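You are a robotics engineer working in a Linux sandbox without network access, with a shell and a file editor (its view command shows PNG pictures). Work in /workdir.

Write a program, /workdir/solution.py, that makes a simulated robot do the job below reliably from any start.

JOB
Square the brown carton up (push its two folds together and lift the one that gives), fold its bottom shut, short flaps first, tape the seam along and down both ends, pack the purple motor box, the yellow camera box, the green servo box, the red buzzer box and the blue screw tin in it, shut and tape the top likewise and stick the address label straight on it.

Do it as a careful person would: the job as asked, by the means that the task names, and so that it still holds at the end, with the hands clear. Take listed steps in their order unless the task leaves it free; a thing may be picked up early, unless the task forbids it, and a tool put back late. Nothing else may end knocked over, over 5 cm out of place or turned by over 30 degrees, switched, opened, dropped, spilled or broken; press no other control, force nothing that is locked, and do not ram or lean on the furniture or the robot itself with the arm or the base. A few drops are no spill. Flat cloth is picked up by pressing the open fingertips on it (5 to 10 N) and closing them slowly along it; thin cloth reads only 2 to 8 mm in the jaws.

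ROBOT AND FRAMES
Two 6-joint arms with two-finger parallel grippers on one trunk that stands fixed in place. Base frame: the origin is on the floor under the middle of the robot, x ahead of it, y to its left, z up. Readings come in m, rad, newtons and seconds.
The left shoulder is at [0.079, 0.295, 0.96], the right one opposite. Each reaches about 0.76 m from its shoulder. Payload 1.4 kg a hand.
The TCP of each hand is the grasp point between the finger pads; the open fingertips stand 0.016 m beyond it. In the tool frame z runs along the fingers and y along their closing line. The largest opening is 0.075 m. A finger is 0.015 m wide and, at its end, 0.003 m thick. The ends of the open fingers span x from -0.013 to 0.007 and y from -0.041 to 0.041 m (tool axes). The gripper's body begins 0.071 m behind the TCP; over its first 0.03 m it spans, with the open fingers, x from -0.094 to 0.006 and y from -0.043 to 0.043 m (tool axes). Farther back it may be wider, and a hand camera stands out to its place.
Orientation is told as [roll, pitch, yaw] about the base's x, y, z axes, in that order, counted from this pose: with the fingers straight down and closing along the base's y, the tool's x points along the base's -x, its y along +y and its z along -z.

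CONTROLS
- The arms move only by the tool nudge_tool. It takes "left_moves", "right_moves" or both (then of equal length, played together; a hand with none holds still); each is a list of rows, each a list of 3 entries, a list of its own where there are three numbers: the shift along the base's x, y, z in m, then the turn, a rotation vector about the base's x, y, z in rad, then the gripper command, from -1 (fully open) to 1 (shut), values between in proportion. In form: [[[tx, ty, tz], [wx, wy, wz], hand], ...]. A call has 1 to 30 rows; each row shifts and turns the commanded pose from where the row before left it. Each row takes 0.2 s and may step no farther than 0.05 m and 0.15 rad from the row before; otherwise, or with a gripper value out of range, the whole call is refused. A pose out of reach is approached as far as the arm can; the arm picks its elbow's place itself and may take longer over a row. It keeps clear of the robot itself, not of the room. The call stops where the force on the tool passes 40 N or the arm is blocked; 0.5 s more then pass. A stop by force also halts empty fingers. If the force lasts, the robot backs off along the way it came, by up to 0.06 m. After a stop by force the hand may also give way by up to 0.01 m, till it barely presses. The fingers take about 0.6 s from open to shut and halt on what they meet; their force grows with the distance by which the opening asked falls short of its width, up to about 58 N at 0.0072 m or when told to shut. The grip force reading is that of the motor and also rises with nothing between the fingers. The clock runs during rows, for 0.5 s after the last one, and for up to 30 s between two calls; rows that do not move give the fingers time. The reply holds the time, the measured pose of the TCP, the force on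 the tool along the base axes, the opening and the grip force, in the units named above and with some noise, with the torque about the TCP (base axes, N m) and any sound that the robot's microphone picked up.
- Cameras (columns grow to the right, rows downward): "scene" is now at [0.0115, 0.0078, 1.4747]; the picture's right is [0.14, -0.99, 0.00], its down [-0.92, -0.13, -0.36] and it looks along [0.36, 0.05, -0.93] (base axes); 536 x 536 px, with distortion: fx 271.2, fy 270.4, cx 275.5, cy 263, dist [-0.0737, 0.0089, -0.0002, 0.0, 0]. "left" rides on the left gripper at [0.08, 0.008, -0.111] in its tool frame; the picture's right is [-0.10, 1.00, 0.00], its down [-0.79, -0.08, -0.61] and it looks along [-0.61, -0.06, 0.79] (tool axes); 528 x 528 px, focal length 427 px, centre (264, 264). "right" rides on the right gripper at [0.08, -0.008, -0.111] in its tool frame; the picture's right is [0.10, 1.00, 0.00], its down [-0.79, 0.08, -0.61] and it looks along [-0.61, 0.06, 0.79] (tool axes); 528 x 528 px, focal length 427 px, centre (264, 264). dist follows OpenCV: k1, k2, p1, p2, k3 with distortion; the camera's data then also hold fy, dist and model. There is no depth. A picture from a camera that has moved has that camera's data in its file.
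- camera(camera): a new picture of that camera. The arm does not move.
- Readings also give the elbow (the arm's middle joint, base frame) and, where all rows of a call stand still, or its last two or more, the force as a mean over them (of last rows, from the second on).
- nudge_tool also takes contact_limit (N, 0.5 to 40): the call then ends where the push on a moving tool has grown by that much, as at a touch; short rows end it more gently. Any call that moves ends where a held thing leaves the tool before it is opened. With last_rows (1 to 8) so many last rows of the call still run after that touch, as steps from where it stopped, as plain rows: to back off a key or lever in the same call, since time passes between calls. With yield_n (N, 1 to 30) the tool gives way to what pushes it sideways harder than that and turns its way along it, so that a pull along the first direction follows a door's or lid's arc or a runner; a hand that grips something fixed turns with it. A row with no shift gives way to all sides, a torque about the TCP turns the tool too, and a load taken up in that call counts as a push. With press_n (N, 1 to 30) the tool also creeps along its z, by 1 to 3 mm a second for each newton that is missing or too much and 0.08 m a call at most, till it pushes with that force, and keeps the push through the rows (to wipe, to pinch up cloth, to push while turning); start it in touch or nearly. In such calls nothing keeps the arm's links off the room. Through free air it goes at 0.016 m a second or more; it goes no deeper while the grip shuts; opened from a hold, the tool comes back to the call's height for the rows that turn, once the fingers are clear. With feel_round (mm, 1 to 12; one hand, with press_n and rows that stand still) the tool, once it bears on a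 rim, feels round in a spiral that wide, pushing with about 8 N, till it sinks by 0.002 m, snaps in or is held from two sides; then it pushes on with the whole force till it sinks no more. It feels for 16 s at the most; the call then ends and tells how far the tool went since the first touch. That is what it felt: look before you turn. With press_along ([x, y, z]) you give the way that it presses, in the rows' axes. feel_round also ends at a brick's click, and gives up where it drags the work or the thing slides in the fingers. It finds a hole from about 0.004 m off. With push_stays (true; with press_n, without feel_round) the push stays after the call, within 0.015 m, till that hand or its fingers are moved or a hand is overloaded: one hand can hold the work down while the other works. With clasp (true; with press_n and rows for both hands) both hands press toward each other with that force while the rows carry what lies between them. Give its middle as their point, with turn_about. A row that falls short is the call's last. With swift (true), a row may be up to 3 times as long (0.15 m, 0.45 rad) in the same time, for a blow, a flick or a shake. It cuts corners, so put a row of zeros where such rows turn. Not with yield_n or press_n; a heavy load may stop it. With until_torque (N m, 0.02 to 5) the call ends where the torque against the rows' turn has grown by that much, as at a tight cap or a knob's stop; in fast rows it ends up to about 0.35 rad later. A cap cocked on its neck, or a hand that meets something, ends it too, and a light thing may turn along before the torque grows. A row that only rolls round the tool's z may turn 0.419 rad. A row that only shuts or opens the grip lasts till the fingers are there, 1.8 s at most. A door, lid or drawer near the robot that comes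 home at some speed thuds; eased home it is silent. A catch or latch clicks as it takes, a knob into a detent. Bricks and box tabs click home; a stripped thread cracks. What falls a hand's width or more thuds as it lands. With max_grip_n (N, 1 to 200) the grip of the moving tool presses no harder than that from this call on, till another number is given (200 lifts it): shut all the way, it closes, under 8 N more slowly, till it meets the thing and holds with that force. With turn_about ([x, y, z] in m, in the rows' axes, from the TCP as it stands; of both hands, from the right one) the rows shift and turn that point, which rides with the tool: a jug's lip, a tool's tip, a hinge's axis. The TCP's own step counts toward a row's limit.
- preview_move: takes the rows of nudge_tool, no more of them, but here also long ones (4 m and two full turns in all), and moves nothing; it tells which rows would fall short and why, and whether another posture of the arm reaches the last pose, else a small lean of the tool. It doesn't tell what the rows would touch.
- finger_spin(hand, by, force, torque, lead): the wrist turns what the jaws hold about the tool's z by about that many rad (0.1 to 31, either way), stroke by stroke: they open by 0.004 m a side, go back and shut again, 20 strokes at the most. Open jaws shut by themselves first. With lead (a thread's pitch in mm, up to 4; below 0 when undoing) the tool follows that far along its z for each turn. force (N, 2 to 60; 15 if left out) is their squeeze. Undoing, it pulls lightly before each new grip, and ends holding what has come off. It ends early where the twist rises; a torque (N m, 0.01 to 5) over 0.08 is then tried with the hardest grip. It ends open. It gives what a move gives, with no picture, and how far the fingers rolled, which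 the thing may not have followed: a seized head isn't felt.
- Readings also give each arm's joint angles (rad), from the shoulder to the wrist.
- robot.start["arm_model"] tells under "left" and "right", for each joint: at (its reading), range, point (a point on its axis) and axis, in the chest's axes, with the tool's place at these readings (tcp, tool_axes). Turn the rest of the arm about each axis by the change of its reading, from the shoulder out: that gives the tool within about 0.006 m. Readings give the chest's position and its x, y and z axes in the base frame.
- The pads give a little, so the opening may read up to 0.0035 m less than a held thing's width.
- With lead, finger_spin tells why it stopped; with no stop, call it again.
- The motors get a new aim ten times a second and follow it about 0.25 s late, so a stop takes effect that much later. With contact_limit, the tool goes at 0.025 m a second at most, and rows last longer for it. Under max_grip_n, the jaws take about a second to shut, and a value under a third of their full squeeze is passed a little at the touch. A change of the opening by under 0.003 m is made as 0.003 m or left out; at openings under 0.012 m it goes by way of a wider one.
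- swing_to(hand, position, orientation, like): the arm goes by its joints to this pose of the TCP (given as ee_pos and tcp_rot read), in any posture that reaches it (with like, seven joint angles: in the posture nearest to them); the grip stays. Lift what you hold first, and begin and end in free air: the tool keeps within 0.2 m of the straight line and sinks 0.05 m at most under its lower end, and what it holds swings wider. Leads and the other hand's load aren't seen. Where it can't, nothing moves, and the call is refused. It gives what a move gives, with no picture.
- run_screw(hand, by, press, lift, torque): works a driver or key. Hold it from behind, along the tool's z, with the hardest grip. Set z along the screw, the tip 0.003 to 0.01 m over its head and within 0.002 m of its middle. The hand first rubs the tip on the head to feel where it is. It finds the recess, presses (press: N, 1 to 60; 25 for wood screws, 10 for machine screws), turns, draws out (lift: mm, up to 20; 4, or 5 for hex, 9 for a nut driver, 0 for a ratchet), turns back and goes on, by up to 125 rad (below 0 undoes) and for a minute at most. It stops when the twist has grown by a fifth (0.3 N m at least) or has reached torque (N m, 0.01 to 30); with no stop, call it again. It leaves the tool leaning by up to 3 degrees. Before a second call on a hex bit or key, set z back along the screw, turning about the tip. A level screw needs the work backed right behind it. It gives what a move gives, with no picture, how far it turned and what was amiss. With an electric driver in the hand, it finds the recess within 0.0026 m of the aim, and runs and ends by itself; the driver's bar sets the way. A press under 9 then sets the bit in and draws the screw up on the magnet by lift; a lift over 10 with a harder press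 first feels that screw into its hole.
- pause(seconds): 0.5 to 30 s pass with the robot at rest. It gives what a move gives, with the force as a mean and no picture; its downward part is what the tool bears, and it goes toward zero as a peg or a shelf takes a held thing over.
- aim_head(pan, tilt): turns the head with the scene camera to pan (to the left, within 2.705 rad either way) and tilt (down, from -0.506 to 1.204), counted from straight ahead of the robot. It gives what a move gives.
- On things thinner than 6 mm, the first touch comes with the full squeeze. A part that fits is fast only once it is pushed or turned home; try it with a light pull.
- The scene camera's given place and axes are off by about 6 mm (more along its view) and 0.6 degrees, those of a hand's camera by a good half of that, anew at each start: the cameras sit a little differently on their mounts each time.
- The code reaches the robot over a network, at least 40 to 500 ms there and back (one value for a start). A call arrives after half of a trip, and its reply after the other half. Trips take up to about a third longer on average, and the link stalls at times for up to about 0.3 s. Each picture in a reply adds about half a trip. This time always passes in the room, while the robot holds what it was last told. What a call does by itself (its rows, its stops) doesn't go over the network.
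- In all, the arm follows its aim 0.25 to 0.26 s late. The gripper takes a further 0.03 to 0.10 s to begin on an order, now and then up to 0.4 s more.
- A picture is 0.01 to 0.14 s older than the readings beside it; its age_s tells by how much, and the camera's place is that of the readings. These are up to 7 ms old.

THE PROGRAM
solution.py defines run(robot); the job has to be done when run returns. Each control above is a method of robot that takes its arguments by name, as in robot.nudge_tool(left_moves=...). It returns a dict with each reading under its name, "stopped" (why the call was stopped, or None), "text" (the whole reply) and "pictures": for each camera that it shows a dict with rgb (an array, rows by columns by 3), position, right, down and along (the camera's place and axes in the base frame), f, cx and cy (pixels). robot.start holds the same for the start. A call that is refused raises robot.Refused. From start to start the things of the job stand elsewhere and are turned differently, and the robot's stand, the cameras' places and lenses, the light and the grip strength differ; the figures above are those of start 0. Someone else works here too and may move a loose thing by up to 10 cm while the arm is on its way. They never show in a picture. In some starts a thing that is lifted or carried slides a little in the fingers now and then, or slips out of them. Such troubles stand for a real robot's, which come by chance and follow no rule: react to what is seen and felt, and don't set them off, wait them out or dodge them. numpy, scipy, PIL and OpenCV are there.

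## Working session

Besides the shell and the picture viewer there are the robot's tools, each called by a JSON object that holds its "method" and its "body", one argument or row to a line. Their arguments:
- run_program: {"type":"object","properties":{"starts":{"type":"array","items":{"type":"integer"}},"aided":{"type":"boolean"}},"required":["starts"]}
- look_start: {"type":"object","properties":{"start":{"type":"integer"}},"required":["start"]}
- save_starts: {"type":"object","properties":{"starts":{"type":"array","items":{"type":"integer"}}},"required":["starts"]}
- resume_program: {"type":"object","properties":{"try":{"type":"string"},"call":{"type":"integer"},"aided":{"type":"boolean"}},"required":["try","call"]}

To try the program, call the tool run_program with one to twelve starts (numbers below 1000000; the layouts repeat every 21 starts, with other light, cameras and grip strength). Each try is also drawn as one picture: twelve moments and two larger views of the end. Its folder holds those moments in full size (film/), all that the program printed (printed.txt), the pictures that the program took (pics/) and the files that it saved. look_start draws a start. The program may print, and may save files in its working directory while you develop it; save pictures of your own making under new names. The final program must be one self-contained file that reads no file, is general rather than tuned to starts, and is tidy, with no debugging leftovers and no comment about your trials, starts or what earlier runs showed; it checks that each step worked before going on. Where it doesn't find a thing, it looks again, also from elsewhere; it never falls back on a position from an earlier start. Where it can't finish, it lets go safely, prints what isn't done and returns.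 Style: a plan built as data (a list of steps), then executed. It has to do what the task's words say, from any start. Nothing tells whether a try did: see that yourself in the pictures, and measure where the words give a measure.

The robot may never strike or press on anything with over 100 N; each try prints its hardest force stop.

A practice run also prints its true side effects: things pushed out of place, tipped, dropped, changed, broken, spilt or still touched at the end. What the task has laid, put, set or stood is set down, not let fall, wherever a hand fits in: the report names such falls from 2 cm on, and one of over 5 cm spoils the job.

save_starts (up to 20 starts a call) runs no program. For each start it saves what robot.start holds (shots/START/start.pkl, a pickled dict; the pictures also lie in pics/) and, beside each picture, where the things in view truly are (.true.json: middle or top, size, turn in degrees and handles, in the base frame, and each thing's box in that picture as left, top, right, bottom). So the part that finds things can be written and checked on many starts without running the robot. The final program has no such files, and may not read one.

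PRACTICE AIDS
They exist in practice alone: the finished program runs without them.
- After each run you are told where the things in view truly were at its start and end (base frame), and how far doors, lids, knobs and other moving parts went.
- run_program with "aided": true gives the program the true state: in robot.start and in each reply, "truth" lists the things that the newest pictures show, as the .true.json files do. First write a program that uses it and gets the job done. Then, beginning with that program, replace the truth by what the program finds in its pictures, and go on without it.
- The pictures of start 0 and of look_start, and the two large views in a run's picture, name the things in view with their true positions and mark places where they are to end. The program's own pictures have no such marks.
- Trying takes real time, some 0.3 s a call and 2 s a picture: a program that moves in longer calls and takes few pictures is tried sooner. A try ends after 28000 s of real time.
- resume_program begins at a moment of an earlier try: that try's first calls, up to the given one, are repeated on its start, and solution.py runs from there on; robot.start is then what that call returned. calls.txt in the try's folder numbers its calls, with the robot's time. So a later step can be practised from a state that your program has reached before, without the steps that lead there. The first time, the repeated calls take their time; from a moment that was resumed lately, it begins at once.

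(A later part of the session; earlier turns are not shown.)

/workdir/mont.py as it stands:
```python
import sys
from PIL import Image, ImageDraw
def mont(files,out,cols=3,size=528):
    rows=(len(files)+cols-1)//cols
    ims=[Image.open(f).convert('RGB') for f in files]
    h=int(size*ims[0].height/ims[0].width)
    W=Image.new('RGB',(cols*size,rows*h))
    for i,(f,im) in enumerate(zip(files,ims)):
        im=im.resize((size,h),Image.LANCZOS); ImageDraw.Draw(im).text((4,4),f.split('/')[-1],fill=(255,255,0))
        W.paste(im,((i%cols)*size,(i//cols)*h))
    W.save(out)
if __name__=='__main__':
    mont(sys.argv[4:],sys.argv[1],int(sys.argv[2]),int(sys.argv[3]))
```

View /workdir/v/a.png

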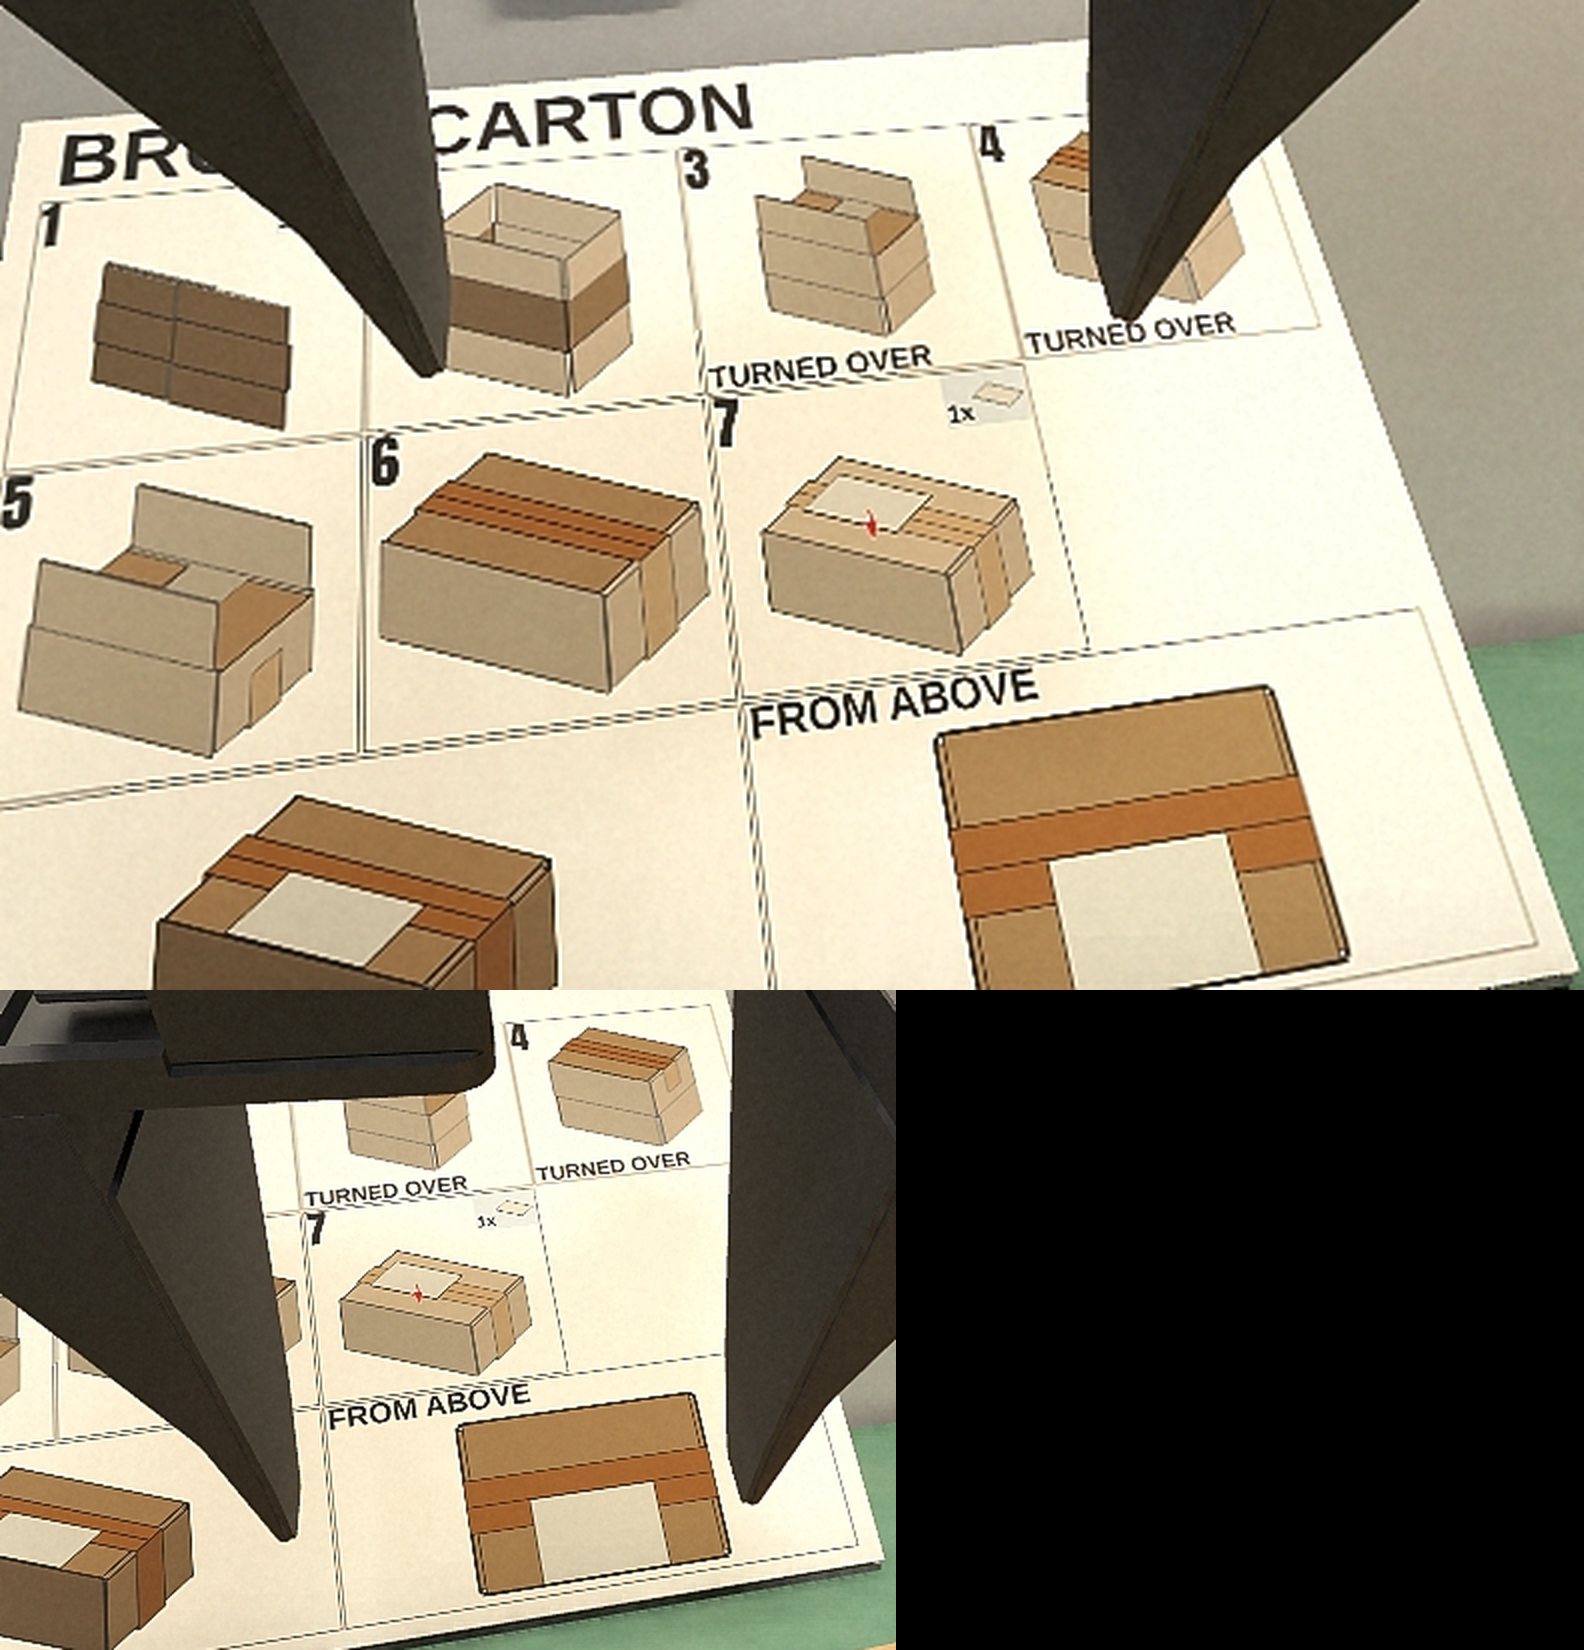

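{"method": "run_program", "body": {
  "starts": [0]
}}

```text
start 0: the program ran to its end; ended at 4 s after 11 calls; force stops 0; side effects: none; picture: runs/004_start0/film.png
truly, at the start (base frame, m): brown carton middle [0.474, 0.125, 0.742], turned -84.0 degrees; purple motor box middle [0.327, 0.268, 0.764], turned 173.0 degrees; brown carton inside top [0.435, 0.121, 0.818], turned -84.0 degrees; yellow camera box middle [0.305, -0.027, 0.758], turned -64.0 degrees; green servo box middle [0.518, -0.181, 0.757], turned -82.0 degrees; red buzzer box middle [0.36, 0.368, 0.753], turned 116.0 degrees; blue screw tin middle [0.39, -0.179, 0.756], turned 145.0 degrees; address label middle [0.439, 0.341, 0.815], turned -95.0 degrees; brown carton left bottom flap middle [0.391, 0.151, 0.748], turned to 0.0 degrees (shut 90.0, open 0.0); brown carton front bottom flap middle [0.391, 0.116, 0.742], turned to 0.0 degrees (shut 90.0, open 0.0); label feeder middle [0.465, 0.338, 0.777], turned -95.0 degrees; brown carton left wall middle [0.47, 0.159, 0.748], turned to 2.0 degrees (shut 90.0, open 0.0); brown carton left top flap middle [0.55, 0.168, 0.748], turned to 0.0 degrees (shut 90.0, open 0.0); red tape gun middle [0.499, -0.316, 0.769], turned -1.0 degrees; brown carton front top flap middle [0.557, 0.133, 0.742], turned to 0.0 degrees (shut 90.0, open 0.0); brown carton back bottom flap middle [0.406, -0.033, 0.751], turned to 0.0 degrees (shut 90.0, open 0.0)
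truly, at the end (base frame, m): brown carton middle [0.474, 0.125, 0.742], turned -84.0 degrees; purple motor box middle [0.327, 0.268, 0.764], turned 173.0 degrees; brown carton inside top [0.435, 0.121, 0.818], turned -84.0 degrees; yellow camera box middle [0.305, -0.027, 0.758], turned -64.0 degrees; green servo box middle [0.518, -0.181, 0.757], turned -82.0 degrees; red buzzer box middle [0.36, 0.368, 0.753], turned 116.0 degrees; blue screw tin middle [0.39, -0.179, 0.756], turned 145.0 degrees; address label middle [0.439, 0.341, 0.815], turned -95.0 degrees; red tape gun middle [0.499, -0.316, 0.769], turned -1.0 degrees; white plug middle [0.684, -0.502, 0.745], turned -90.0 degrees; brown carton left bottom flap middle [0.391, 0.151, 0.748], turned to 0.0 degrees (shut 90.0, open 0.0); brown carton front bottom flap middle [0.391, 0.116, 0.742], turned to 0.0 degrees (shut 90.0, open 0.0); label feeder middle [0.465, 0.338, 0.777], turned -95.0 degrees; brown carton left wall middle [0.47, 0.159, 0.748], turned to 2.0 degrees (shut 90.0, open 0.0); white plug middle [0.684, -0.558, 0.745], turned -90.0 degrees; brown carton back top flap middle [0.572, -0.016, 0.751], turned to 0.0 degrees (shut 90.0, open 0.0)
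truly, parts that move: brown carton left bottom flap turns from 90 (shut) to 0 (open) degrees: 0 at the start, 0 to 0 on the way, 0 at the end; brown carton front bottom flap turns from 90 (shut) to 0 (open) degrees: 0 at the start, 0 to 0 on the way, 0 at the end; brown carton left wall turns from 90 (shut) to 0 (open) degrees: 2 at the start, 2 to 2 on the way, 2 at the end; brown carton left top flap turns from 90 (shut) to 0 (open) degrees: 0 at the start, 0 to 0 on the way, 0 at the end; brown carton front top flap turns from 90 (shut) to 0 (open) degrees: 0 at the start, 0 to 0 on the way, 0 at the end; brown carton back bottom flap turns from 90 (shut) to 0 (open) degrees: 0 at the start, 0 to 0 on the way, 0 at the end; brown carton right top flap turns from 90 (shut) to 0 (open) degrees: -0 at the start, -0 to -0 on the way, -0 at the end; brown carton back top flap turns from 90 (shut) to 0 (open) degrees: 0 at the start, 0 to 0 on the way, 0 at the end
refused [0.6, -0.35, 0.87] [0, 0, 0] it found no way there; nothing moved
refused [0.62, -0.35, 0.85] [0, 0.3, 0] it found no way there; nothing moved
refused [0.58, -0.4, 0.85] [0, 0, 1.2] it found no way there; nothing moved
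refused [0.62, -0.3, 0.85] [0, 0, -1.5] it found no way there; nothing moved
[0.5862, -0.4001, 0.8454] [-0.452, -0.028, 1.506] [-0.12, 0.721, 0.0, 1.48, 0.492, 1.522, -1.611]
[0.6003, -0.2997, 0.8519] [0.416, -0.016, -1.523] [-0.093, 0.785, 0.0, 1.325, 0.62, 1.529, 1.436]
refused [0.6, -0.42, 0.8] [0.4, 0, 1.57] it found no way there; nothing moved
refused [0.5, -0.35, 0.9] [0, 0.1, 0] it found no way there; nothing moved
refused [0.63, -0.27, 0.8] [-0.4, 0, -1.57] it found no way there; nothing moved
```

```bash
cd /workdir; P=runs/004_start0/pics; ls $P; python3 mont.py v/a.png 2 750 $(ls $P/*right.png | tail -2)
cat > kin0.py <<'E'
import pickle, numpy as np
from scipy.spatial.transform import Rotation as Rot
np.set_printoptions(precision=4,suppress=True,linewidth=150)
for s in (0,5,8):
  d=pickle.load(open(f'shots/{s}/start.pkl','rb'))
  print(d['chest position'])
  for h in ('left','right'):
    m=d['arm_model'][h]
    P=np.array(m['point']);A=np.array(m['axis']);q=np.array(m['at'])
    tcp=np.array(m['tcp']);T=np.array(m['tool_axes']).T
    zero=np.array([0,0,0,np.pi/2,0,np.pi/2,0])
    for i in range(7):
        if i==2: continue
        R=Rot.from_rotvec(A[i]/np.linalg.norm(A[i])*(zero[i]-q[i])).as_matrix()
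        P[i+1:]=(P[i+1:]-P[i])@R.T+P[i];A[i+1:]=A[i+1:]@R.T;tcp=R@(tcp-P[i])+P[i];T=R@T
    print(h);print(np.c_[P,A]);print(tcp,T.ravel())
E
python3 kin0.py | head -42
```

```text
000_left.json
000_left.png
000_right.json
000_right.png
000_scene.json
000_scene.png
006_right.json
006_right.png
008_right.json
008_right.png
[-0.0, -0.0001, 0.9602]
left
[[ 0.06    0.3    -0.0409  0.      0.     -1.    ]
 [ 0.08    0.2999  0.      0.      1.      0.    ]
 [ 0.08    0.2999  0.      0.      0.      0.    ]
 [ 0.08    0.3     0.264   0.      1.      0.    ]
 [ 0.325   0.3     0.324   0.      1.      0.    ]
 [ 0.399   0.3     0.3635 -0.0001  0.      1.    ]
 [ 0.4343  0.3     0.324  -1.      0.0001 -0.0001]]
[0.5652 0.3    0.28  ] [ 0.0001  0.0002  1.     -0.0001  1.     -0.0001 -1.     -0.0001  0.0001]
right
[[ 0.06   -0.3    -0.0409  0.      0.      1.    ]
 [ 0.08   -0.3     0.      0.0001  1.      0.    ]
 [ 0.08   -0.3     0.      0.      0.      0.    ]
 [ 0.08   -0.3     0.264   0.0001  1.      0.    ]
 [ 0.325  -0.3     0.3239  0.0001  1.      0.    ]
 [ 0.399  -0.3001  0.3634  0.     -0.0001 -1.    ]
 [ 0.4343 -0.3     0.324   1.     -0.0001  0.    ]]
[ 0.5653 -0.3     0.28  ] [-0.      0.0001  1.     -0.0001  1.     -0.0001 -1.     -0.0001  0.    ]
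[-0.0, 0.0001, 0.96]
left
[[ 0.06    0.3    -0.0409  0.      0.     -1.    ]
 [ 0.08    0.2999  0.      0.      1.      0.    ]
 [ 0.08    0.2999  0.      0.      0.      0.    ]
 [ 0.08    0.3     0.264   0.      1.      0.    ]
 [ 0.325   0.3     0.324   0.      1.      0.    ]
 [ 0.3989  0.3     0.3635  0.0001 -0.0001  1.    ]
 [ 0.4343  0.2999  0.324  -1.      0.      0.0001]]
[0.5653 0.3    0.28  ] [-0.0001  0.      1.      0.      1.     -0.     -1.      0.     -0.0001]
right
[[ 0.06   -0.3    -0.0409  0.      0.      1.    ]
 [ 0.08   -0.3     0.     -0.      1.      0.    ]
 [ 0.08   -0.3     0.      0.      0.      0.    ]
 [ 0.08   -0.3     0.264  -0.      1.     -0.    ]
 [ 0.325  -0.2999  0.324  -0.      1.     -0.    ]
 [ 0.3989 -0.3     0.3635  0.0001  0.     -1.    ]
 [ 0.4343 -0.3     0.324   1.      0.0002  0.    ]]
[ 0.5653 -0.3     0.2799] [-0.     -0.0002  1.      0.0001  1.      0.0002 -1.     -0.      0.    ]
[-0.0002, 0.0001, 0.9599]
left
[[ 0.06    0.3    -0.0409  0.      0.     -1.    ]
 [ 0.08    0.2999  0.      0.0001  1.      0.    ]
```

View /workdir/v/a.png

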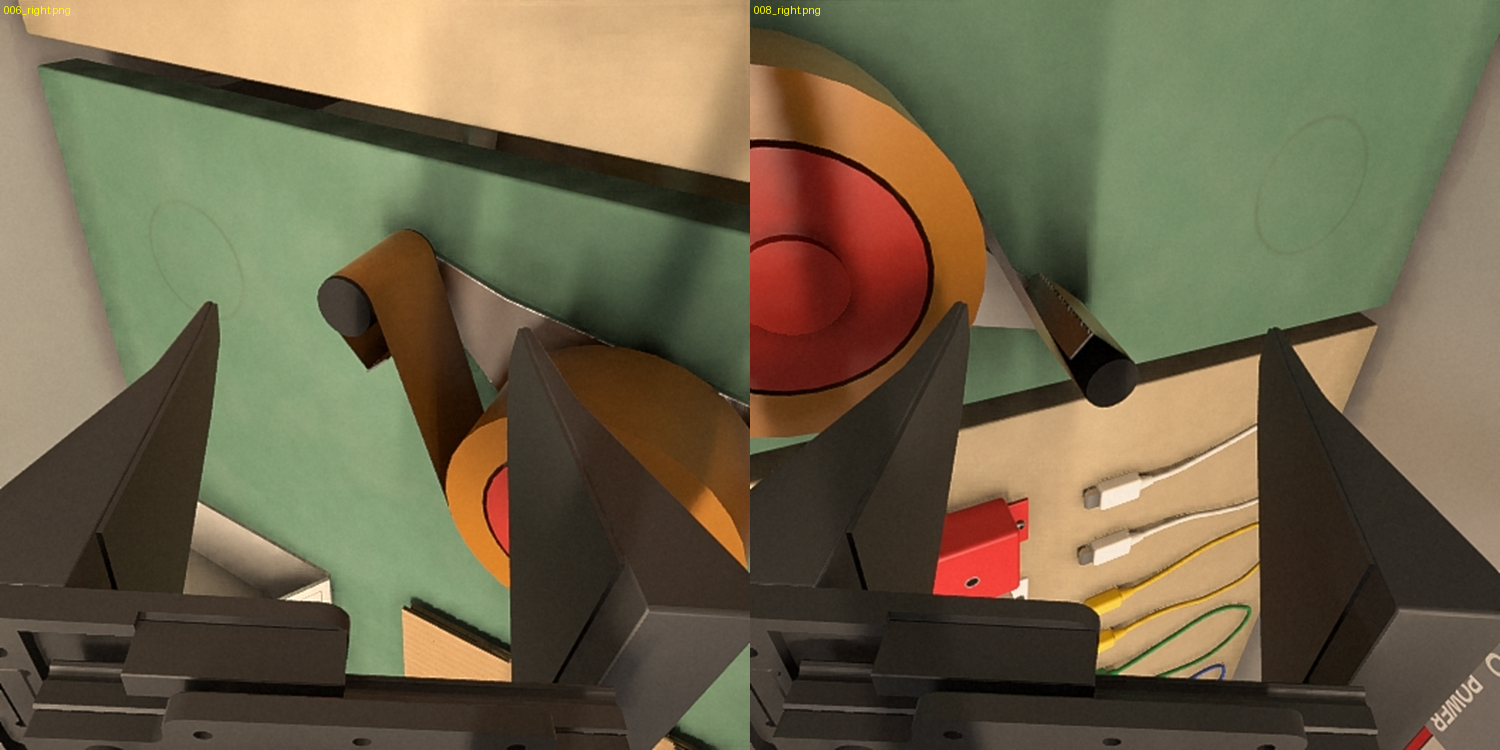

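```bash
cd /workdir; python3 -c "
from PIL import Image
P='runs/004_start0/pics/'
a=Image.open(P+'006_right.png').crop((200,140,380,320)).resize((720,720),Image.BICUBIC)
b=Image.open(P+'008_right.png').crop((140,140,320,320)).resize((720,720),Image.BICUBIC)
W=Image.new('RGB',(1440,720)); W.paste(a,(0,0)); W.paste(b,(720,0)); W=W.point(lambda v:int(255*(v/255)**0.6)); W.save('v/a.png')
"; cat runs/004_start0/pics/006_right.json runs/004_start0/pics/008_right.json
```

```text
{"position": [0.5472, -0.4803, 0.9502], "right": [-0.886, -0.0621, -0.4595], "down": [-0.3235, 0.7929, 0.5165], "along": [0.3322, 0.6063, -0.7225], "f": 427.4, "cx": 264.0, "cy": 264.0, "age_s": 0.021}{"position": [0.5479, -0.2197, 0.9506], "right": [0.9089, 0.1221, 0.3988], "down": [-0.1556, -0.7879, 0.5958], "along": [0.3869, -0.6036, -0.6971], "f": 427.4, "cx": 264.0, "cy": 264.0, "age_s": 0.051}
```

View /workdir/v/a.png

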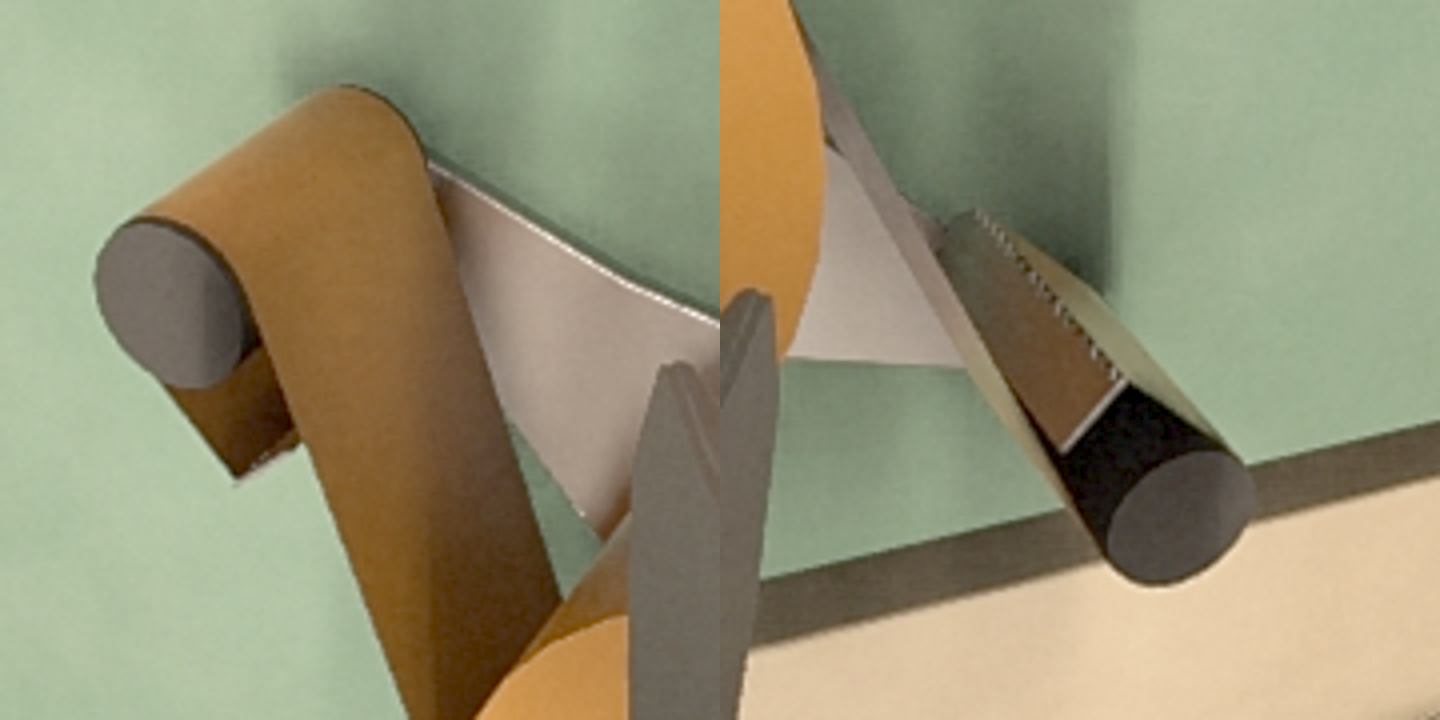

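```bash
cd /workdir
cat > lib.py <<'E'
import numpy as np, cv2, pickle, json
from scipy.spatial.transform import Rotation as Rot
np.set_printoptions(precision=4,suppress=True,linewidth=170)
TABLE=0.74
X,Y,Z=np.eye(3)
DOWN=np.diag([-1.,1,-1])
SIDE={'left':1,'right':-1}
def V(*a): return np.array(a,float)
def unit(v): v=np.asarray(v,float); return v/np.linalg.norm(v)
def rv(v): return Rot.from_rotvec(v).as_matrix()
def logr(R): return Rot.from_matrix(R).as_rotvec()
def Rx(d): return rv(X*np.radians(d))
def Ry(d): return rv(Y*np.radians(d))
def Rz(d): return rv(Z*np.radians(d))
def from_rpy(a): return Rot.from_euler('xyz',a).as_matrix()@DOWN
def to_rpy(R): return Rot.from_matrix(R@DOWN).as_euler('xyz').tolist()
def tool(z,x):
    z=unit(z); x=unit(np.asarray(x,float)-z*np.dot(x,z)); return np.c_[x,np.cross(z,x),z]
QLO=V(-2.583,-1.536,0.035,-1.536,0.035,-2.059); QHI=V(3.019,2.059,3.054,1.536,3.107,2.059)
L1,L2,A2=0.264,np.hypot(0.245,0.06),np.arctan2(0.06,0.245)
T0=np.array([[0,0,1.],[0,1,0],[-1,0,0]])
def ik(h,p,R):
    s=SIDE[h]
    w=p-0.1663*R[:,2]-0.044*R[:,0]-V(0.06,0.3*s,0.96)
    az=np.arctan2(w[1],w[0])
    M=rv(-Z*az)@R@T0.T
    pitch=np.arctan2(-M[2,0],M[0,0]); yaw=np.arcsin(np.clip(M[1,0],-1,1)); roll=np.arctan2(-M[1,2],M[1,1])
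    r=np.hypot(w[0],w[1])-0.02-0.074*np.cos(pitch); z=w[2]+0.074*np.sin(pitch)
    d=np.hypot(r,z); c=(d*d-L1*L1-L2*L2)/(2*L1*L2)
    if abs(c)>1: return None
    bend=np.arccos(c)
    q2=np.arctan2(r,z)-np.arctan2(L2*np.sin(bend),L1+L2*np.cos(bend))
    q3=bend+A2
    return V(-s*az,q2,q3,pitch-q2-q3+np.pi/2,np.pi/2+s*yaw,-s*roll)
def chain(h,q):
    s=SIDE[h]
    R=rv(-s*q[0]*Z); p0=V(0.06,0.3*s,0.96); p1=p0+R@V(0.02,0,0)
    R=R@rv(Y*q[1]); ay=R[:,1]; p2=p1+R@V(0,0,0.264)
    R=R@rv(Y*(q[2]-np.pi/2)); p3=p2+R@V(0.245,0,0.06)
    R=R@rv(Y*q[3]); p4=p3+R@V(0.074,0,0); a5=s*R[:,2]
    R=R@rv(s*Z*(q[4]-np.pi/2)); a6=-s*R[:,0]
    R=R@rv(-s*X*q[5]); p=p4+R@V(0.1663,0,-0.044)
    return np.array([p0,p1,p2,p3,p4,p4]),np.array([-s*Z,ay,ay,ay,a5,a6]),p,R@T0
def fk(h,q): return chain(h,q)[2:]
def jac(h,q):
    P,A,p,R=chain(h,q); return np.vstack([np.cross(A,p-P).T,A.T])
def margin(h,p,R):
    q=ik(h,p,R)
    if q is None: return -9
    return min((q-QLO).min(),(QHI-q).min(),q[2]-A2-0.2)
def grip_for(w): return float(np.clip(1-2*w/0.075,-1,1))

class Cam:
    def __init__(s,d):
        s.rgb=d.get('rgb'); s.p=np.array(d['position'],float)
        s.R=Rot.from_matrix(np.array([d['right'],d['down'],d['along']],float).T).as_matrix()
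        s.K=np.array([[d['f'],0,d['cx']],[0,d.get('fy',d['f']),d['cy']],[0,0,1.]]); s.dist=np.array(d.get('dist',np.zeros(5)),float)
    def project(s,P):
        c=(np.asarray(P,float)-s.p)@s.R; x=c[...,:2]/c[...,2:]; r2=(x*x).sum(-1,keepdims=True)
        x=x*(1+s.dist[0]*r2+s.dist[1]*r2*r2)
        return x*[s.K[0,0],s.K[1,1]]+s.K[:2,2]
    def ray(s,uv):
        d=(np.asarray(uv,float)-s.K[:2,2])/[s.K[0,0],s.K[1,1]]; x=d.copy()
        for _ in range(8):
            r2=(x*x).sum(-1,keepdims=True); x=d/(1+s.dist[0]*r2+s.dist[1]*r2*r2)
        return np.concatenate([x,np.ones_like(x[...,:1])],-1)@s.R.T
    def hit(s,uv,z):
        r=s.ray(uv); return s.p+r*((z-s.p[2])/r[...,2:])
def load_cam(path):
    d=json.load(open(path[:-4]+'.json')); d['rgb']=cv2.imread(path)[...,::-1].copy(); return Cam(d)

class Rig:
    def __init__(s,robot):
        s.robot=robot; s.r=dict(robot.start); s.truth={}; s.note(robot.start)
        s.cmd={h:s.pose(h) for h in SIDE}; s.grip={h:grip_for(s.r[h+'_opening']) for h in SIDE}
    def note(s,r):
        s.r.update(r)
        for t in r.get('truth') or []: s.truth[t['name']]=t
        return r
    def pose(s,h): return np.array(s.r[h+'_ee_pos']),from_rpy(s.r[h+'_tcp_rot'])
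    def q(s,h): return np.delete(np.array(s.r[h+'_joint angles']),2)
    def force(s,h): return np.array(s.r[h+'_ft_force'])
    def look(s,c='scene'): return Cam(s.note(s.robot.camera(camera=c))['pictures'][c])
    def save(s,name):
        pickle.dump((s.cmd,s.grip,s.r,s.truth,getattr(s,'mem',None)),open(name+'.pkl','wb')); print('CHECKPOINT',name,'clock',s.r['clock'])
    def load(s,path):
        s.cmd,s.grip,s.r,s.truth,s.mem=pickle.load(open('/workdir/runs/'+path+'.pkl','rb')); s.note(s.robot.start)
    def swing(s,h,p,R):
        s.note(s.robot.swing_to(hand=h,position=[float(a) for a in p],orientation=to_rpy(R))); s.cmd[h]=(np.array(p,float),R)
    def move(s,left=None,right=None,step=0.03,turn=0.12,hold=0,**kw):
        """each hand: waypoint (p,R[,grip]) or list of them"""
        way={h:(w if isinstance(w,list) else [w]) for h,w in (('left',left),('right',right)) if w is not None}
        n=max(len(w) for w in way.values()); rows={h:[] for h in way}; cur={h:s.cmd[h]+(s.grip[h],) for h in way}; track={h:[] for h in way}
        for i in range(n):
            seg={}
            for h,w in way.items():
                t=w[min(i,len(w)-1)]; p,R,g=cur[h]
                t=(p if t[0] is None else np.array(t[0],float),R if t[1] is None else t[1],t[2] if len(t)>2 else g)
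                seg[h]=(t[0]-p,logr(t[1]@R.T),t[2]); 
            k=max(1,*[int(np.ceil(max(np.linalg.norm(d)/step,np.linalg.norm(w)/turn)-1e-6)) for d,w,g in seg.values()])
            for h,(d,w,g) in seg.items():
                for j in range(k):
                    rows[h].append([(d/k).tolist(),(w/k).tolist(),float(g)]); cur[h]=(cur[h][0]+d/k,rv(w/k)@cur[h][1],g); track[h].append(cur[h])
        for h in way:
            rows[h]+=[[[0,0,0],[0,0,0],float(cur[h][2])]]*hold; track[h]+=[cur[h]]*hold
        N=len(next(iter(rows.values())))
        for a in range(0,N,30):
            r=s.note(s.robot.nudge_tool(**{h+'_moves':rows[h][a:a+30] for h in way},**kw))
            for h in way:
                t=track[h][min(a+30,N)-1]; s.cmd[h]=t[:2]; s.grip[h]=t[2]
            if r['stopped']:
                print('  STOPPED',r['stopped'])
                for h in way: s.cmd[h]=s.pose(h)
                return r['stopped']
    def hand(s,h,w,hold=3,**kw): return s.move(**{h:(None,None,grip_for(w))},hold=hold,**kw)
    def show(s,h,tag=''):
        p,R=s.pose(h); print(f"{tag} t={s.r['clock']} {h} p={p} err={(p-s.cmd[h][0])*1000} rot={np.degrees(logr(R@s.cmd[h][1].T)).round(1)} F={s.force(h)} T={s.r[h+'_ft_torque']} open={s.r[h+'_opening']} g={s.r[h+'_grasp_force']}")
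    def angles(s): return ' '.join(f"{n[13:].replace(' flap','').replace(' ','_')}={t['now']}" for n,t in sorted(s.truth.items()) if 'now' in t)
E
python3 - <<'E'
from lib import *
for s in (0,5,9):
    d=pickle.load(open(f'shots/{s}/start.pkl','rb'))
    for h in SIDE:
        q=np.delete(np.array(d[h+'_joint angles']),2); p,R=fk(h,q)
        print(h,p-d[h+'_ee_pos'],logr(R@from_rpy(d[h+'_tcp_rot']).T),ik(h,p,R)-q)
print(ik('left',V(0.5221,-0.0054,0.9835),from_rpy([-0.033,-0.913,-0.003])),[0.698, 0.565, 1.293, 0.483, 2.072, 0.463])
print(ik('right',V(0.6003,-0.2997,0.8519),from_rpy([0.416,-0.016,-1.523])),[-0.093, 0.785, 1.325, 0.62, 1.529, 1.436])
for pitch in (-20,0,15,30,45,60,75,90):
    print(pitch,[ (z,[round(float(f(r for r in np.arange(0.05,0.8,0.01) if margin('right',V(0.06+r,-0.3,z),Ry(-pitch)@DOWN)>0.02)),2) for f in (lambda g:min(g,default=0),lambda g:max(g,default=0))]) for z in (0.75,0.83,0.91,0.99,1.07)])
E
```

```text
left [0.0002 0.0001 0.0002] [-0.0011 -0.0006 -0.    ] [-0. -0.  0. -0.  0. -0.]
right [ 0.0001 -0.0002  0.0003] [ 0.0006  0.0003 -0.002 ] [ 0. -0.  0. -0.  0.  0.]
left [-0.0001 -0.0001 -0.    ] [0.0005 0.0003 0.001 ] [-0.  0.  0. -0.  0. -0.]
right [-0.0003 -0.     -0.0002] [0.0005 0.0003 0.    ] [ 0. -0.  0. -0.  0.  0.]
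left [-0.0005  0.0001 -0.    ] [0.0008 0.0004 0.002 ] [ 0. -0.  0. -0.  0. -0.]
right [-0.0001 -0.0002 -0.    ] [-0.0006 -0.0006 -0.002 ] [ 0. -0.  0. -0.  0.  0.]
[0.6975 0.5651 1.2912 0.4855 2.0724 0.4626] [0.698, 0.565, 1.293, 0.483, 2.072, 0.463]
[-0.0932  0.7842  1.3265  0.6167  1.5285  1.4353] [-0.093, 0.785, 1.325, 0.62, 1.529, 1.436]
-20 [(0.75, [0.05, 0.4]), (0.83, [0.05, 0.37]), (0.91, [0.05, 0.31]), (0.99, [0.0, 0.0]), (1.07, [0.0, 0.0])]
0 [(0.75, [0.07, 0.48]), (0.83, [0.05, 0.47]), (0.91, [0.05, 0.44]), (0.99, [0.09, 0.36]), (1.07, [0.0, 0.0])]
15 [(0.75, [0.13, 0.55]), (0.83, [0.05, 0.54]), (0.91, [0.05, 0.51]), (0.99, [0.07, 0.47]), (1.07, [0.17, 0.36])]
30 [(0.75, [0.19, 0.61]), (0.83, [0.08, 0.6]), (0.91, [0.05, 0.58]), (0.99, [0.05, 0.54]), (1.07, [0.1, 0.48])]
45 [(0.75, [0.25, 0.67]), (0.83, [0.22, 0.66]), (0.91, [0.11, 0.64]), (0.99, [0.09, 0.61]), (1.07, [0.09, 0.56])]
60 [(0.75, [0.33, 0.71]), (0.83, [0.3, 0.71]), (0.91, [0.18, 0.7]), (0.99, [0.13, 0.68]), (1.07, [0.13, 0.64])]
75 [(0.75, [0.47, 0.74]), (0.83, [0.39, 0.75]), (0.91, [0.32, 0.75]), (0.99, [0.2, 0.73]), (1.07, [0.15, 0.7])]
90 [(0.75, [0.59, 0.74]), (0.83, [0.55, 0.76]), (0.91, [0.46, 0.77]), (0.99, [0.32, 0.76]), (1.07, [0.21, 0.74])]
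```

```bash
cd /workdir; cat > solution.py <<'E'
import sys; sys.path.insert(0,'/workdir')
from lib import *
def run(robot):
    g=Rig(robot)
    g.note(robot.aim_head(pan=0,tilt=1.0))
    g.swing('left',V(0.33,0.20,0.90),DOWN)
    Rr=tool(V(0.5,0.8,-0.25),V(0,0,-1))
    for p,R in ((V(0.30,-0.08,0.97),tool(V(0.45,0.8,-0.6),V(0,0,-1))),):
        print(ik('right',p,R)); g.swing('right',p,R)
    for yaw in (0,-70,90):
        g.swing('left',V(0.33,0.20,0.90),Rz(yaw)@DOWN); g.look('right'); g.look()
    g.hand('left',0); g.look('right'); g.look('left')
    g.swing('left',V(0.33,0.20,0.90),DOWN); g.look('right')
    g.swing('right',V(0.33,-0.3,0.92),DOWN); g.hand('right',0)
    for h,p,R in (('left',V(0.34,0.15,0.80),DOWN),('right',V(0.34,-0.12,0.80),Rz(30)@Ry(-30)@DOWN)):
        g.move(**{h:(p,R)},hold=2); g.show(h,'above')
        g.move(**{h:(p-Z*0.08,R)},contact_limit=4); g.show(h,'touch'); print(g.r['text'][:400])
        g.move(**{h:(None,None)},hold=2); g.show(h,'rest'); g.look(h)
        for i in range(6):
            g.move(**{h:(g.cmd[h][0]-Z*0.005,None)},hold=2); g.show(h,'press')
        g.look(h)
        for i in range(8):
            g.move(**{h:(g.cmd[h][0]+Z*0.005,None)},hold=2); g.show(h,'up')
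        g.move(**{h:(p+Z*0.05,R)},hold=2)
E
```

```text
(no output)
```

{"method": "run_program", "body": {
  "starts": [20],
  "aided": true
}}

```text
start 20: the program ran to its end; ended at 72 s after 59 calls; force stops 1, the hardest at 46 N; side effects: none; picture: runs/005_start20/film.png
truly, at the start (base frame, m): brown carton middle [0.515, 0.085, 0.742], turned -90.0 degrees; purple motor box middle [0.394, 0.264, 0.764], turned -142.0 degrees; brown carton inside top [0.475, 0.085, 0.818], turned -90.0 degrees; yellow camera box middle [0.485, -0.235, 0.758], turned -88.0 degrees; green servo box middle [0.425, -0.216, 0.757], turned 98.0 degrees; red buzzer box middle [0.457, 0.334, 0.753], turned -2.0 degrees; blue screw tin middle [0.562, -0.211, 0.756], turned -54.0 degrees; address label middle [0.545, 0.295, 0.815], turned -90.0 degrees; red tape gun middle [0.564, -0.351, 0.769], turned 2.0 degrees; brown carton right bottom flap middle [0.435, -0.1, 0.744], turned to -0.0 degrees (shut 90.0, open 0.0); label feeder middle [0.571, 0.295, 0.777], turned -90.0 degrees; brown carton back bottom flap middle [0.431, -0.065, 0.751], turned to 0.0 degrees (shut 90.0, open 0.0)
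truly, at the end (base frame, m): purple motor box middle [0.394, 0.264, 0.764], turned -142.0 degrees; brown carton inside top [0.475, 0.085, 0.818], turned -90.0 degrees; green servo box middle [0.425, -0.216, 0.757], turned 98.0 degrees; red buzzer box middle [0.457, 0.334, 0.753], turned -2.0 degrees; blue screw tin middle [0.562, -0.211, 0.756], turned -54.0 degrees; address label middle [0.545, 0.295, 0.815], turned -90.0 degrees; brown carton left bottom flap middle [0.435, 0.12, 0.748], turned to 0.0 degrees (shut 90.0, open 0.0); brown carton right bottom flap middle [0.435, -0.1, 0.744], turned to -0.0 degrees (shut 90.0, open 0.0); brown carton back bottom flap middle [0.431, -0.065, 0.751], turned to 0.0 degrees (shut 90.0, open 0.0); brown carton front bottom flap middle [0.431, 0.085, 0.742], turned to 0.0 degrees (shut 90.0, open 0.0); brown carton left wall middle [0.515, 0.12, 0.748], turned to 2.0 degrees (shut 90.0, open 0.0); brown carton right wall middle [0.515, -0.1, 0.744], turned to 2.0 degrees (shut 90.0, open 0.0); brown carton back wall middle [0.515, -0.065, 0.751], turned to 178.0 degrees (shut 90.0, open 0.0); brown carton left top flap middle [0.595, 0.12, 0.748], turned to 0.0 degrees (shut 90.0, open 0.0); brown carton right top flap middle [0.595, -0.1, 0.744], turned to -0.0 degrees (shut 90.0, open 0.0); label feeder middle [0.571, 0.295, 0.777], turned -90.0 degrees
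truly, parts that move: brown carton right bottom flap turns from 90 (shut) to 0 (open) degrees: -0 at the start, -0 to -0 on the way, -0 at the end; brown carton back bottom flap turns from 90 (shut) to 0 (open) degrees: 0 at the start, 0 to 0 on the way, 0 at the end; brown carton left bottom flap turns from 90 (shut) to 0 (open) degrees: 0 at the start, 0 to 0 on the way, 0 at the end; brown carton front bottom flap turns from 90 (shut) to 0 (open) degrees: 0 at the start, 0 to 0 on the way, 0 at the end; brown carton left wall turns from 90 (shut) to 0 (open) degrees: 2 at the start, 2 to 2 on the way, 2 at the end; brown carton left top flap turns from 90 (shut) to 0 (open) degrees: 0 at the start, 0 to 0 on the way, 0 at the end; brown carton back wall turns from 90 (shut) to 0 (open) degrees: 178 at the start, 178 to 178 on the way, 178 at the end; brown carton right wall turns from 90 (shut) to 0 (open) degrees: 2 at the start, 2 to 2 on the way, 2 at the end
t: [0.004, 0.004, -0.005]
left_ft_force: [-0.1, 0.3, 0.2]
left_ft_torque: [-0.05, -0.01, -0.01]
left_opening: 0.0
left_grasp_force: 0.1
left_joint angles: [0.431, 0.436, 0.0, 1.843, 0.866, 1.573, 0.426]
left_elbow: [0.1792, 0.2451, 1.1989]
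right_ee_pos: [0.3367, -0.122, 0.7253]
right_tcp_rot: [0.014, -0.502, 0.522]
right_ft_force: [0.6, 0
rest t=51.9 right p=[ 0.3367 -0.122   0.7254] err=[0.  0.  0.1] rot=[0. 0. 0.] F=[ 1.1  1.1 -3.5] T=[0.05, -0.08, 0.02] open=0.0 g=25.4
press t=53.4 right p=[ 0.3353 -0.1231  0.7213] err=[-1.4 -1.1  1. ] rot=[-0.3  0.3 -0.1] F=[-1.9  0.   3.8] T=[-0.01, 0.08, 0.01] open=0.0 g=25.1
press t=54.7 right p=[ 0.3329 -0.1239  0.7159] err=[-3.8 -1.9  0.6] rot=[-0.5  0.8  0.1] F=[-2.7 -1.7  4.7] T=[0.0, -0.06, 0.04] open=0.0 g=25.5
press t=56.0 right p=[ 0.3309 -0.1244  0.7106] err=[-5.8 -2.4  0.3] rot=[-0.6  1.5  0.1] F=[-7.2 -2.7  8.2] T=[0.02, -0.32, 0.02] open=0.0 g=25.6
press t=57.2 right p=[ 0.3285 -0.1247  0.7052] err=[-8.2 -2.7 -0.1] rot=[-0.5  2.1  0.3] F=[-7.5 -3.  10.4] T=[0.05, -0.45, 0.02] open=0.0 g=25.8
press t=58.5 right p=[ 0.3258 -0.1246  0.7004] err=[-10.9  -2.6   0.1] rot=[-0.5  2.7  0.4] F=[-8.  -1.3 14.3] T=[0.03, -0.63, 0.0] open=0.0 g=25.5
press t=59.8 right p=[ 0.3231 -0.1245  0.695 ] err=[-13.6  -2.5  -0.3] rot=[-0.6  3.2  0.7] F=[-12.8  -4.4  19.1] T=[0.19, -1.04, -0.04] open=0.0 g=25.3
up t=61.4 right p=[ 0.3237 -0.1242  0.6965] err=[-13.   -2.2  -3.8] rot=[-0.4  3.1  0.8] F=[-2.2  2.2 -3.3] T=[-0.01, -0.1, 0.04] open=0.0 g=25.2
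up t=62.7 right p=[ 0.3268 -0.1243  0.7029] err=[-9.9 -2.3 -2.4] rot=[-0.6  2.2  0.5] F=[-0.4  2.1 -4.3] T=[0.01, -0.1, 0.05] open=0.0 g=25.2
up t=64.0 right p=[ 0.3296 -0.1235  0.7076] err=[-7.1 -1.5 -2.7] rot=[-0.5  1.6  0.4] F=[ 0.2  0.5 -4.2] T=[0.02, -0.06, 0.05] open=0.0 g=25.0
up t=65.2 right p=[ 0.3319 -0.1232  0.7126] err=[-4.8 -1.2 -2.7] rot=[-0.3  1.2  0.2] F=[-1.2  1.1 -5.2] T=[0.0, -0.16, 0.0] open=0.0 g=25.9
up t=66.5 right p=[ 0.3348 -0.1224  0.7193] err=[-1.9 -0.4 -1. ] rot=[-0.   0.5  0.1] F=[-0.5  0.7 -3.7] T=[0.09, -0.07, 0.03] open=0.0 g=25.5
up t=67.8 right p=[ 0.3366 -0.1216  0.7253] err=[-0.1  0.4  0. ] rot=[ 0.1 -0.   0.1] F=[ 1.5  0.5 -4.1] T=[0.05, -0.03, 0.03] open=0.0 g=25.2
up t=69.0 right p=[ 0.3374 -0.1211  0.7311] err=[0.7 0.9 0.8] rot=[ 0.2 -0.3  0.1] F=[ 2.1  1.2 -4.5] T=[0.07, -0.03, -0.01] open=0.0 g=25.5
up t=70.4 right p=[ 0.3375 -0.1212  0.7361] err=[0.8 0.8 0.8] rot=[ 0.2 -0.4  0. ] F=[ 1.7  1.  -4.2] T=[0.09, -0.05, 0.03] open=0.0 g=25.1
```

```bash
cd /workdir; R=runs/005_start20; grep -v "^left_\|^right_\|^clock" $R/printed.txt | head -26 | cut -c1-220; python3 mont.py v/a.png 4 400 $(ls $R/pics/*.png | tail -n +4); ls $R/pics/*.png | wc -l
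```

```text
[ 0.5777 -0.4105  2.463   0.1536  1.1734 -0.278 ]
above t=18.8 left p=[0.3373 0.152  0.8025] err=[-2.7  2.   2.5] rot=[-0.3  0.4 -0.5] F=[-1.3  0.5  2.1] T=[-0.03, 0.09, -0.04] open=0.0 g=37.9
  STOPPED stopped in row 3 (left hand): the force on the tool changed by as much as was asked; the commanded pose now lies on the row's line, as far along as the tool got
touch t=22.3 left p=[0.3359 0.1528 0.7416] err=[0. 0. 0.] rot=[0. 0. 0.] F=[ 2.9 -1.9 -2.7] T=[-0.03, 0.07, -0.03] open=0.0 g=38.0
rest t=23.6 left p=[0.3366 0.1528 0.742 ] err=[0.7 0.  0.4] rot=[0.  0.  0.1] F=[-0.4  0.9 -1.7] T=[-0.02, -0.03, 0.0] open=0.0 g=38.5
press t=25.1 left p=[0.3358 0.1519 0.741 ] err=[-0.1 -0.9  4.4] rot=[0. 0. 0.] F=[ 2.  -0.6  6.2] T=[0.06, -0.11, -0.06] open=0.0 g=38.1
press t=26.5 left p=[0.3354 0.1521 0.7401] err=[-0.5 -0.7  8.5] rot=[ 0.1  0.1 -0. ] F=[-2.1  1.1 14.6] T=[-0.01, -0.28, 0.0] open=0.0 g=38.5
press t=27.8 left p=[0.3341 0.1526 0.7381] err=[-1.8 -0.2 11.5] rot=[ 0.2  0.7 -0. ] F=[-0.9  0.7 23.4] T=[0.08, -0.59, 0.0] open=0.0 g=38.3
press t=29.1 left p=[0.3317 0.1533 0.7353] err=[-4.2  0.5 13.7] rot=[0.4 1.7 0.1] F=[-1.2  0.1 30.5] T=[0.09, -0.72, -0.02] open=0.0 g=38.0
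press t=30.4 left p=[0.3282 0.154  0.7329] err=[-7.7  1.2 16.3] rot=[ 0.7  2.3 -0. ] F=[-1.6  1.7 35.3] T=[0.05, -0.92, 0.01] open=0.0 g=38.5
  STOPPED stopped in row 2 (left hand): the force on the tool passed its limit at 46 N (the readings are from after the stop); the commanded pose is now the measured one
press t=31.5 left p=[0.328  0.1518 0.7341] err=[0. 0. 0.] rot=[0. 0. 0.] F=[-0.2  0.2  1.6] T=[-0.06, -0.03, -0.01] open=0.0 g=0.0
up t=33.1 left p=[0.3274 0.1531 0.7355] err=[-0.6  1.3 -3.6] rot=[0.2 0.2 0.1] F=[-0.6 -0.3 -2.4] T=[-0.05, -0.01, 0.02] open=0.0 g=0.0
up t=34.4 left p=[0.3273 0.1526 0.7397] err=[-0.7  0.8 -4.4] rot=[ 0.2  0.2 -0. ] F=[ 2.8 -1.5 -2.8] T=[-0.07, 0.01, 0.02] open=0.0 g=0.0
up t=35.7 left p=[0.3279 0.1529 0.7457] err=[-0.1  1.1 -3.4] rot=[0.2 0.1 0.1] F=[ 3.1 -0.9 -3.3] T=[-0.05, 0.01, 0.02] open=0.0 g=0.1
up t=37.0 left p=[0.3265 0.1532 0.7502] err=[-1.5  1.4 -3.9] rot=[ 0.3  0.3 -0. ] F=[ 0.6  0.3 -3.9] T=[-0.06, -0.05, 0.03] open=0.0 g=0.2
up t=38.2 left p=[0.3267 0.1529 0.7553] err=[-1.3  1.1 -3.8] rot=[ 0.3  0.2 -0. ] F=[ 0.   0.6 -2.7] T=[-0.03, 0.01, -0.01] open=0.0 g=0.0
up t=39.5 left p=[0.3271 0.1524 0.7603] err=[-0.9  0.6 -3.8] rot=[ 0.2  0.1 -0. ] F=[ 3.3 -0.9 -2.4] T=[-0.1, -0.01, 0.0] open=0.0 g=0.1
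up t=40.8 left p=[0.326  0.1528 0.7646] err=[-2.   1.  -4.5] rot=[ 0.3  0.3 -0.1] F=[ 1.2  0.4 -2.8] T=[-0.05, 0.0, -0.01] open=0.0 g=0.0
up t=42.1 left p=[0.3259 0.1529 0.7695] err=[-2.1  1.1 -4.6] rot=[ 0.3  0.2 -0.1] F=[ 0.8 -0.9 -2.7] T=[-0.04, -0.05, -0.01] open=0.0 g=0.0
above t=46.5 right p=[ 0.3386 -0.1216  0.7998] err=[-1.4 -1.6 -0.2] rot=[0.1 0.3 0.2] F=[0.4 0.1 1.9] T=[0.0, 0.06, 0.02] open=0.0 g=25.2
  STOPPED stopped in row 3 (right hand): the force on the tool changed by as much as was asked; the commanded pose now lies on the row's line, as far along as the tool got
touch t=50.6 right p=[ 0.3367 -0.122   0.7253] err=[0. 0. 0.] rot=[0. 0. 0.] F=[ 0.6  0.1 -3.6] T=[0.01, -0.01, 0.0] open=0.0 g=25.2
rest t=51.9 right p=[ 0.3367 -0.122   0.7254] err=[0.  0.  0.1] rot=[0. 0. 0.] F=[ 1.1  1.1 -3.5] T=[0.05, -0.08, 0.02] open=0.0 g=25.4
press t=53.4 right p=[ 0.3353 -0.1231  0.7213] err=[-1.4 -1.1  1. ] rot=[-0.3  0.3 -0.1] F=[-1.9  0.   3.8] T=[-0.01, 0.08, 0.01] open=0.0 g=25.1
press t=54.7 right p=[ 0.3329 -0.1239  0.7159] err=[-3.8 -1.9  0.6] rot=[-0.5  0.8  0.1] F=[-2.7 -1.7  4.7] T=[0.0, -0.06, 0.04] open=0.0 g=25.5
16
```

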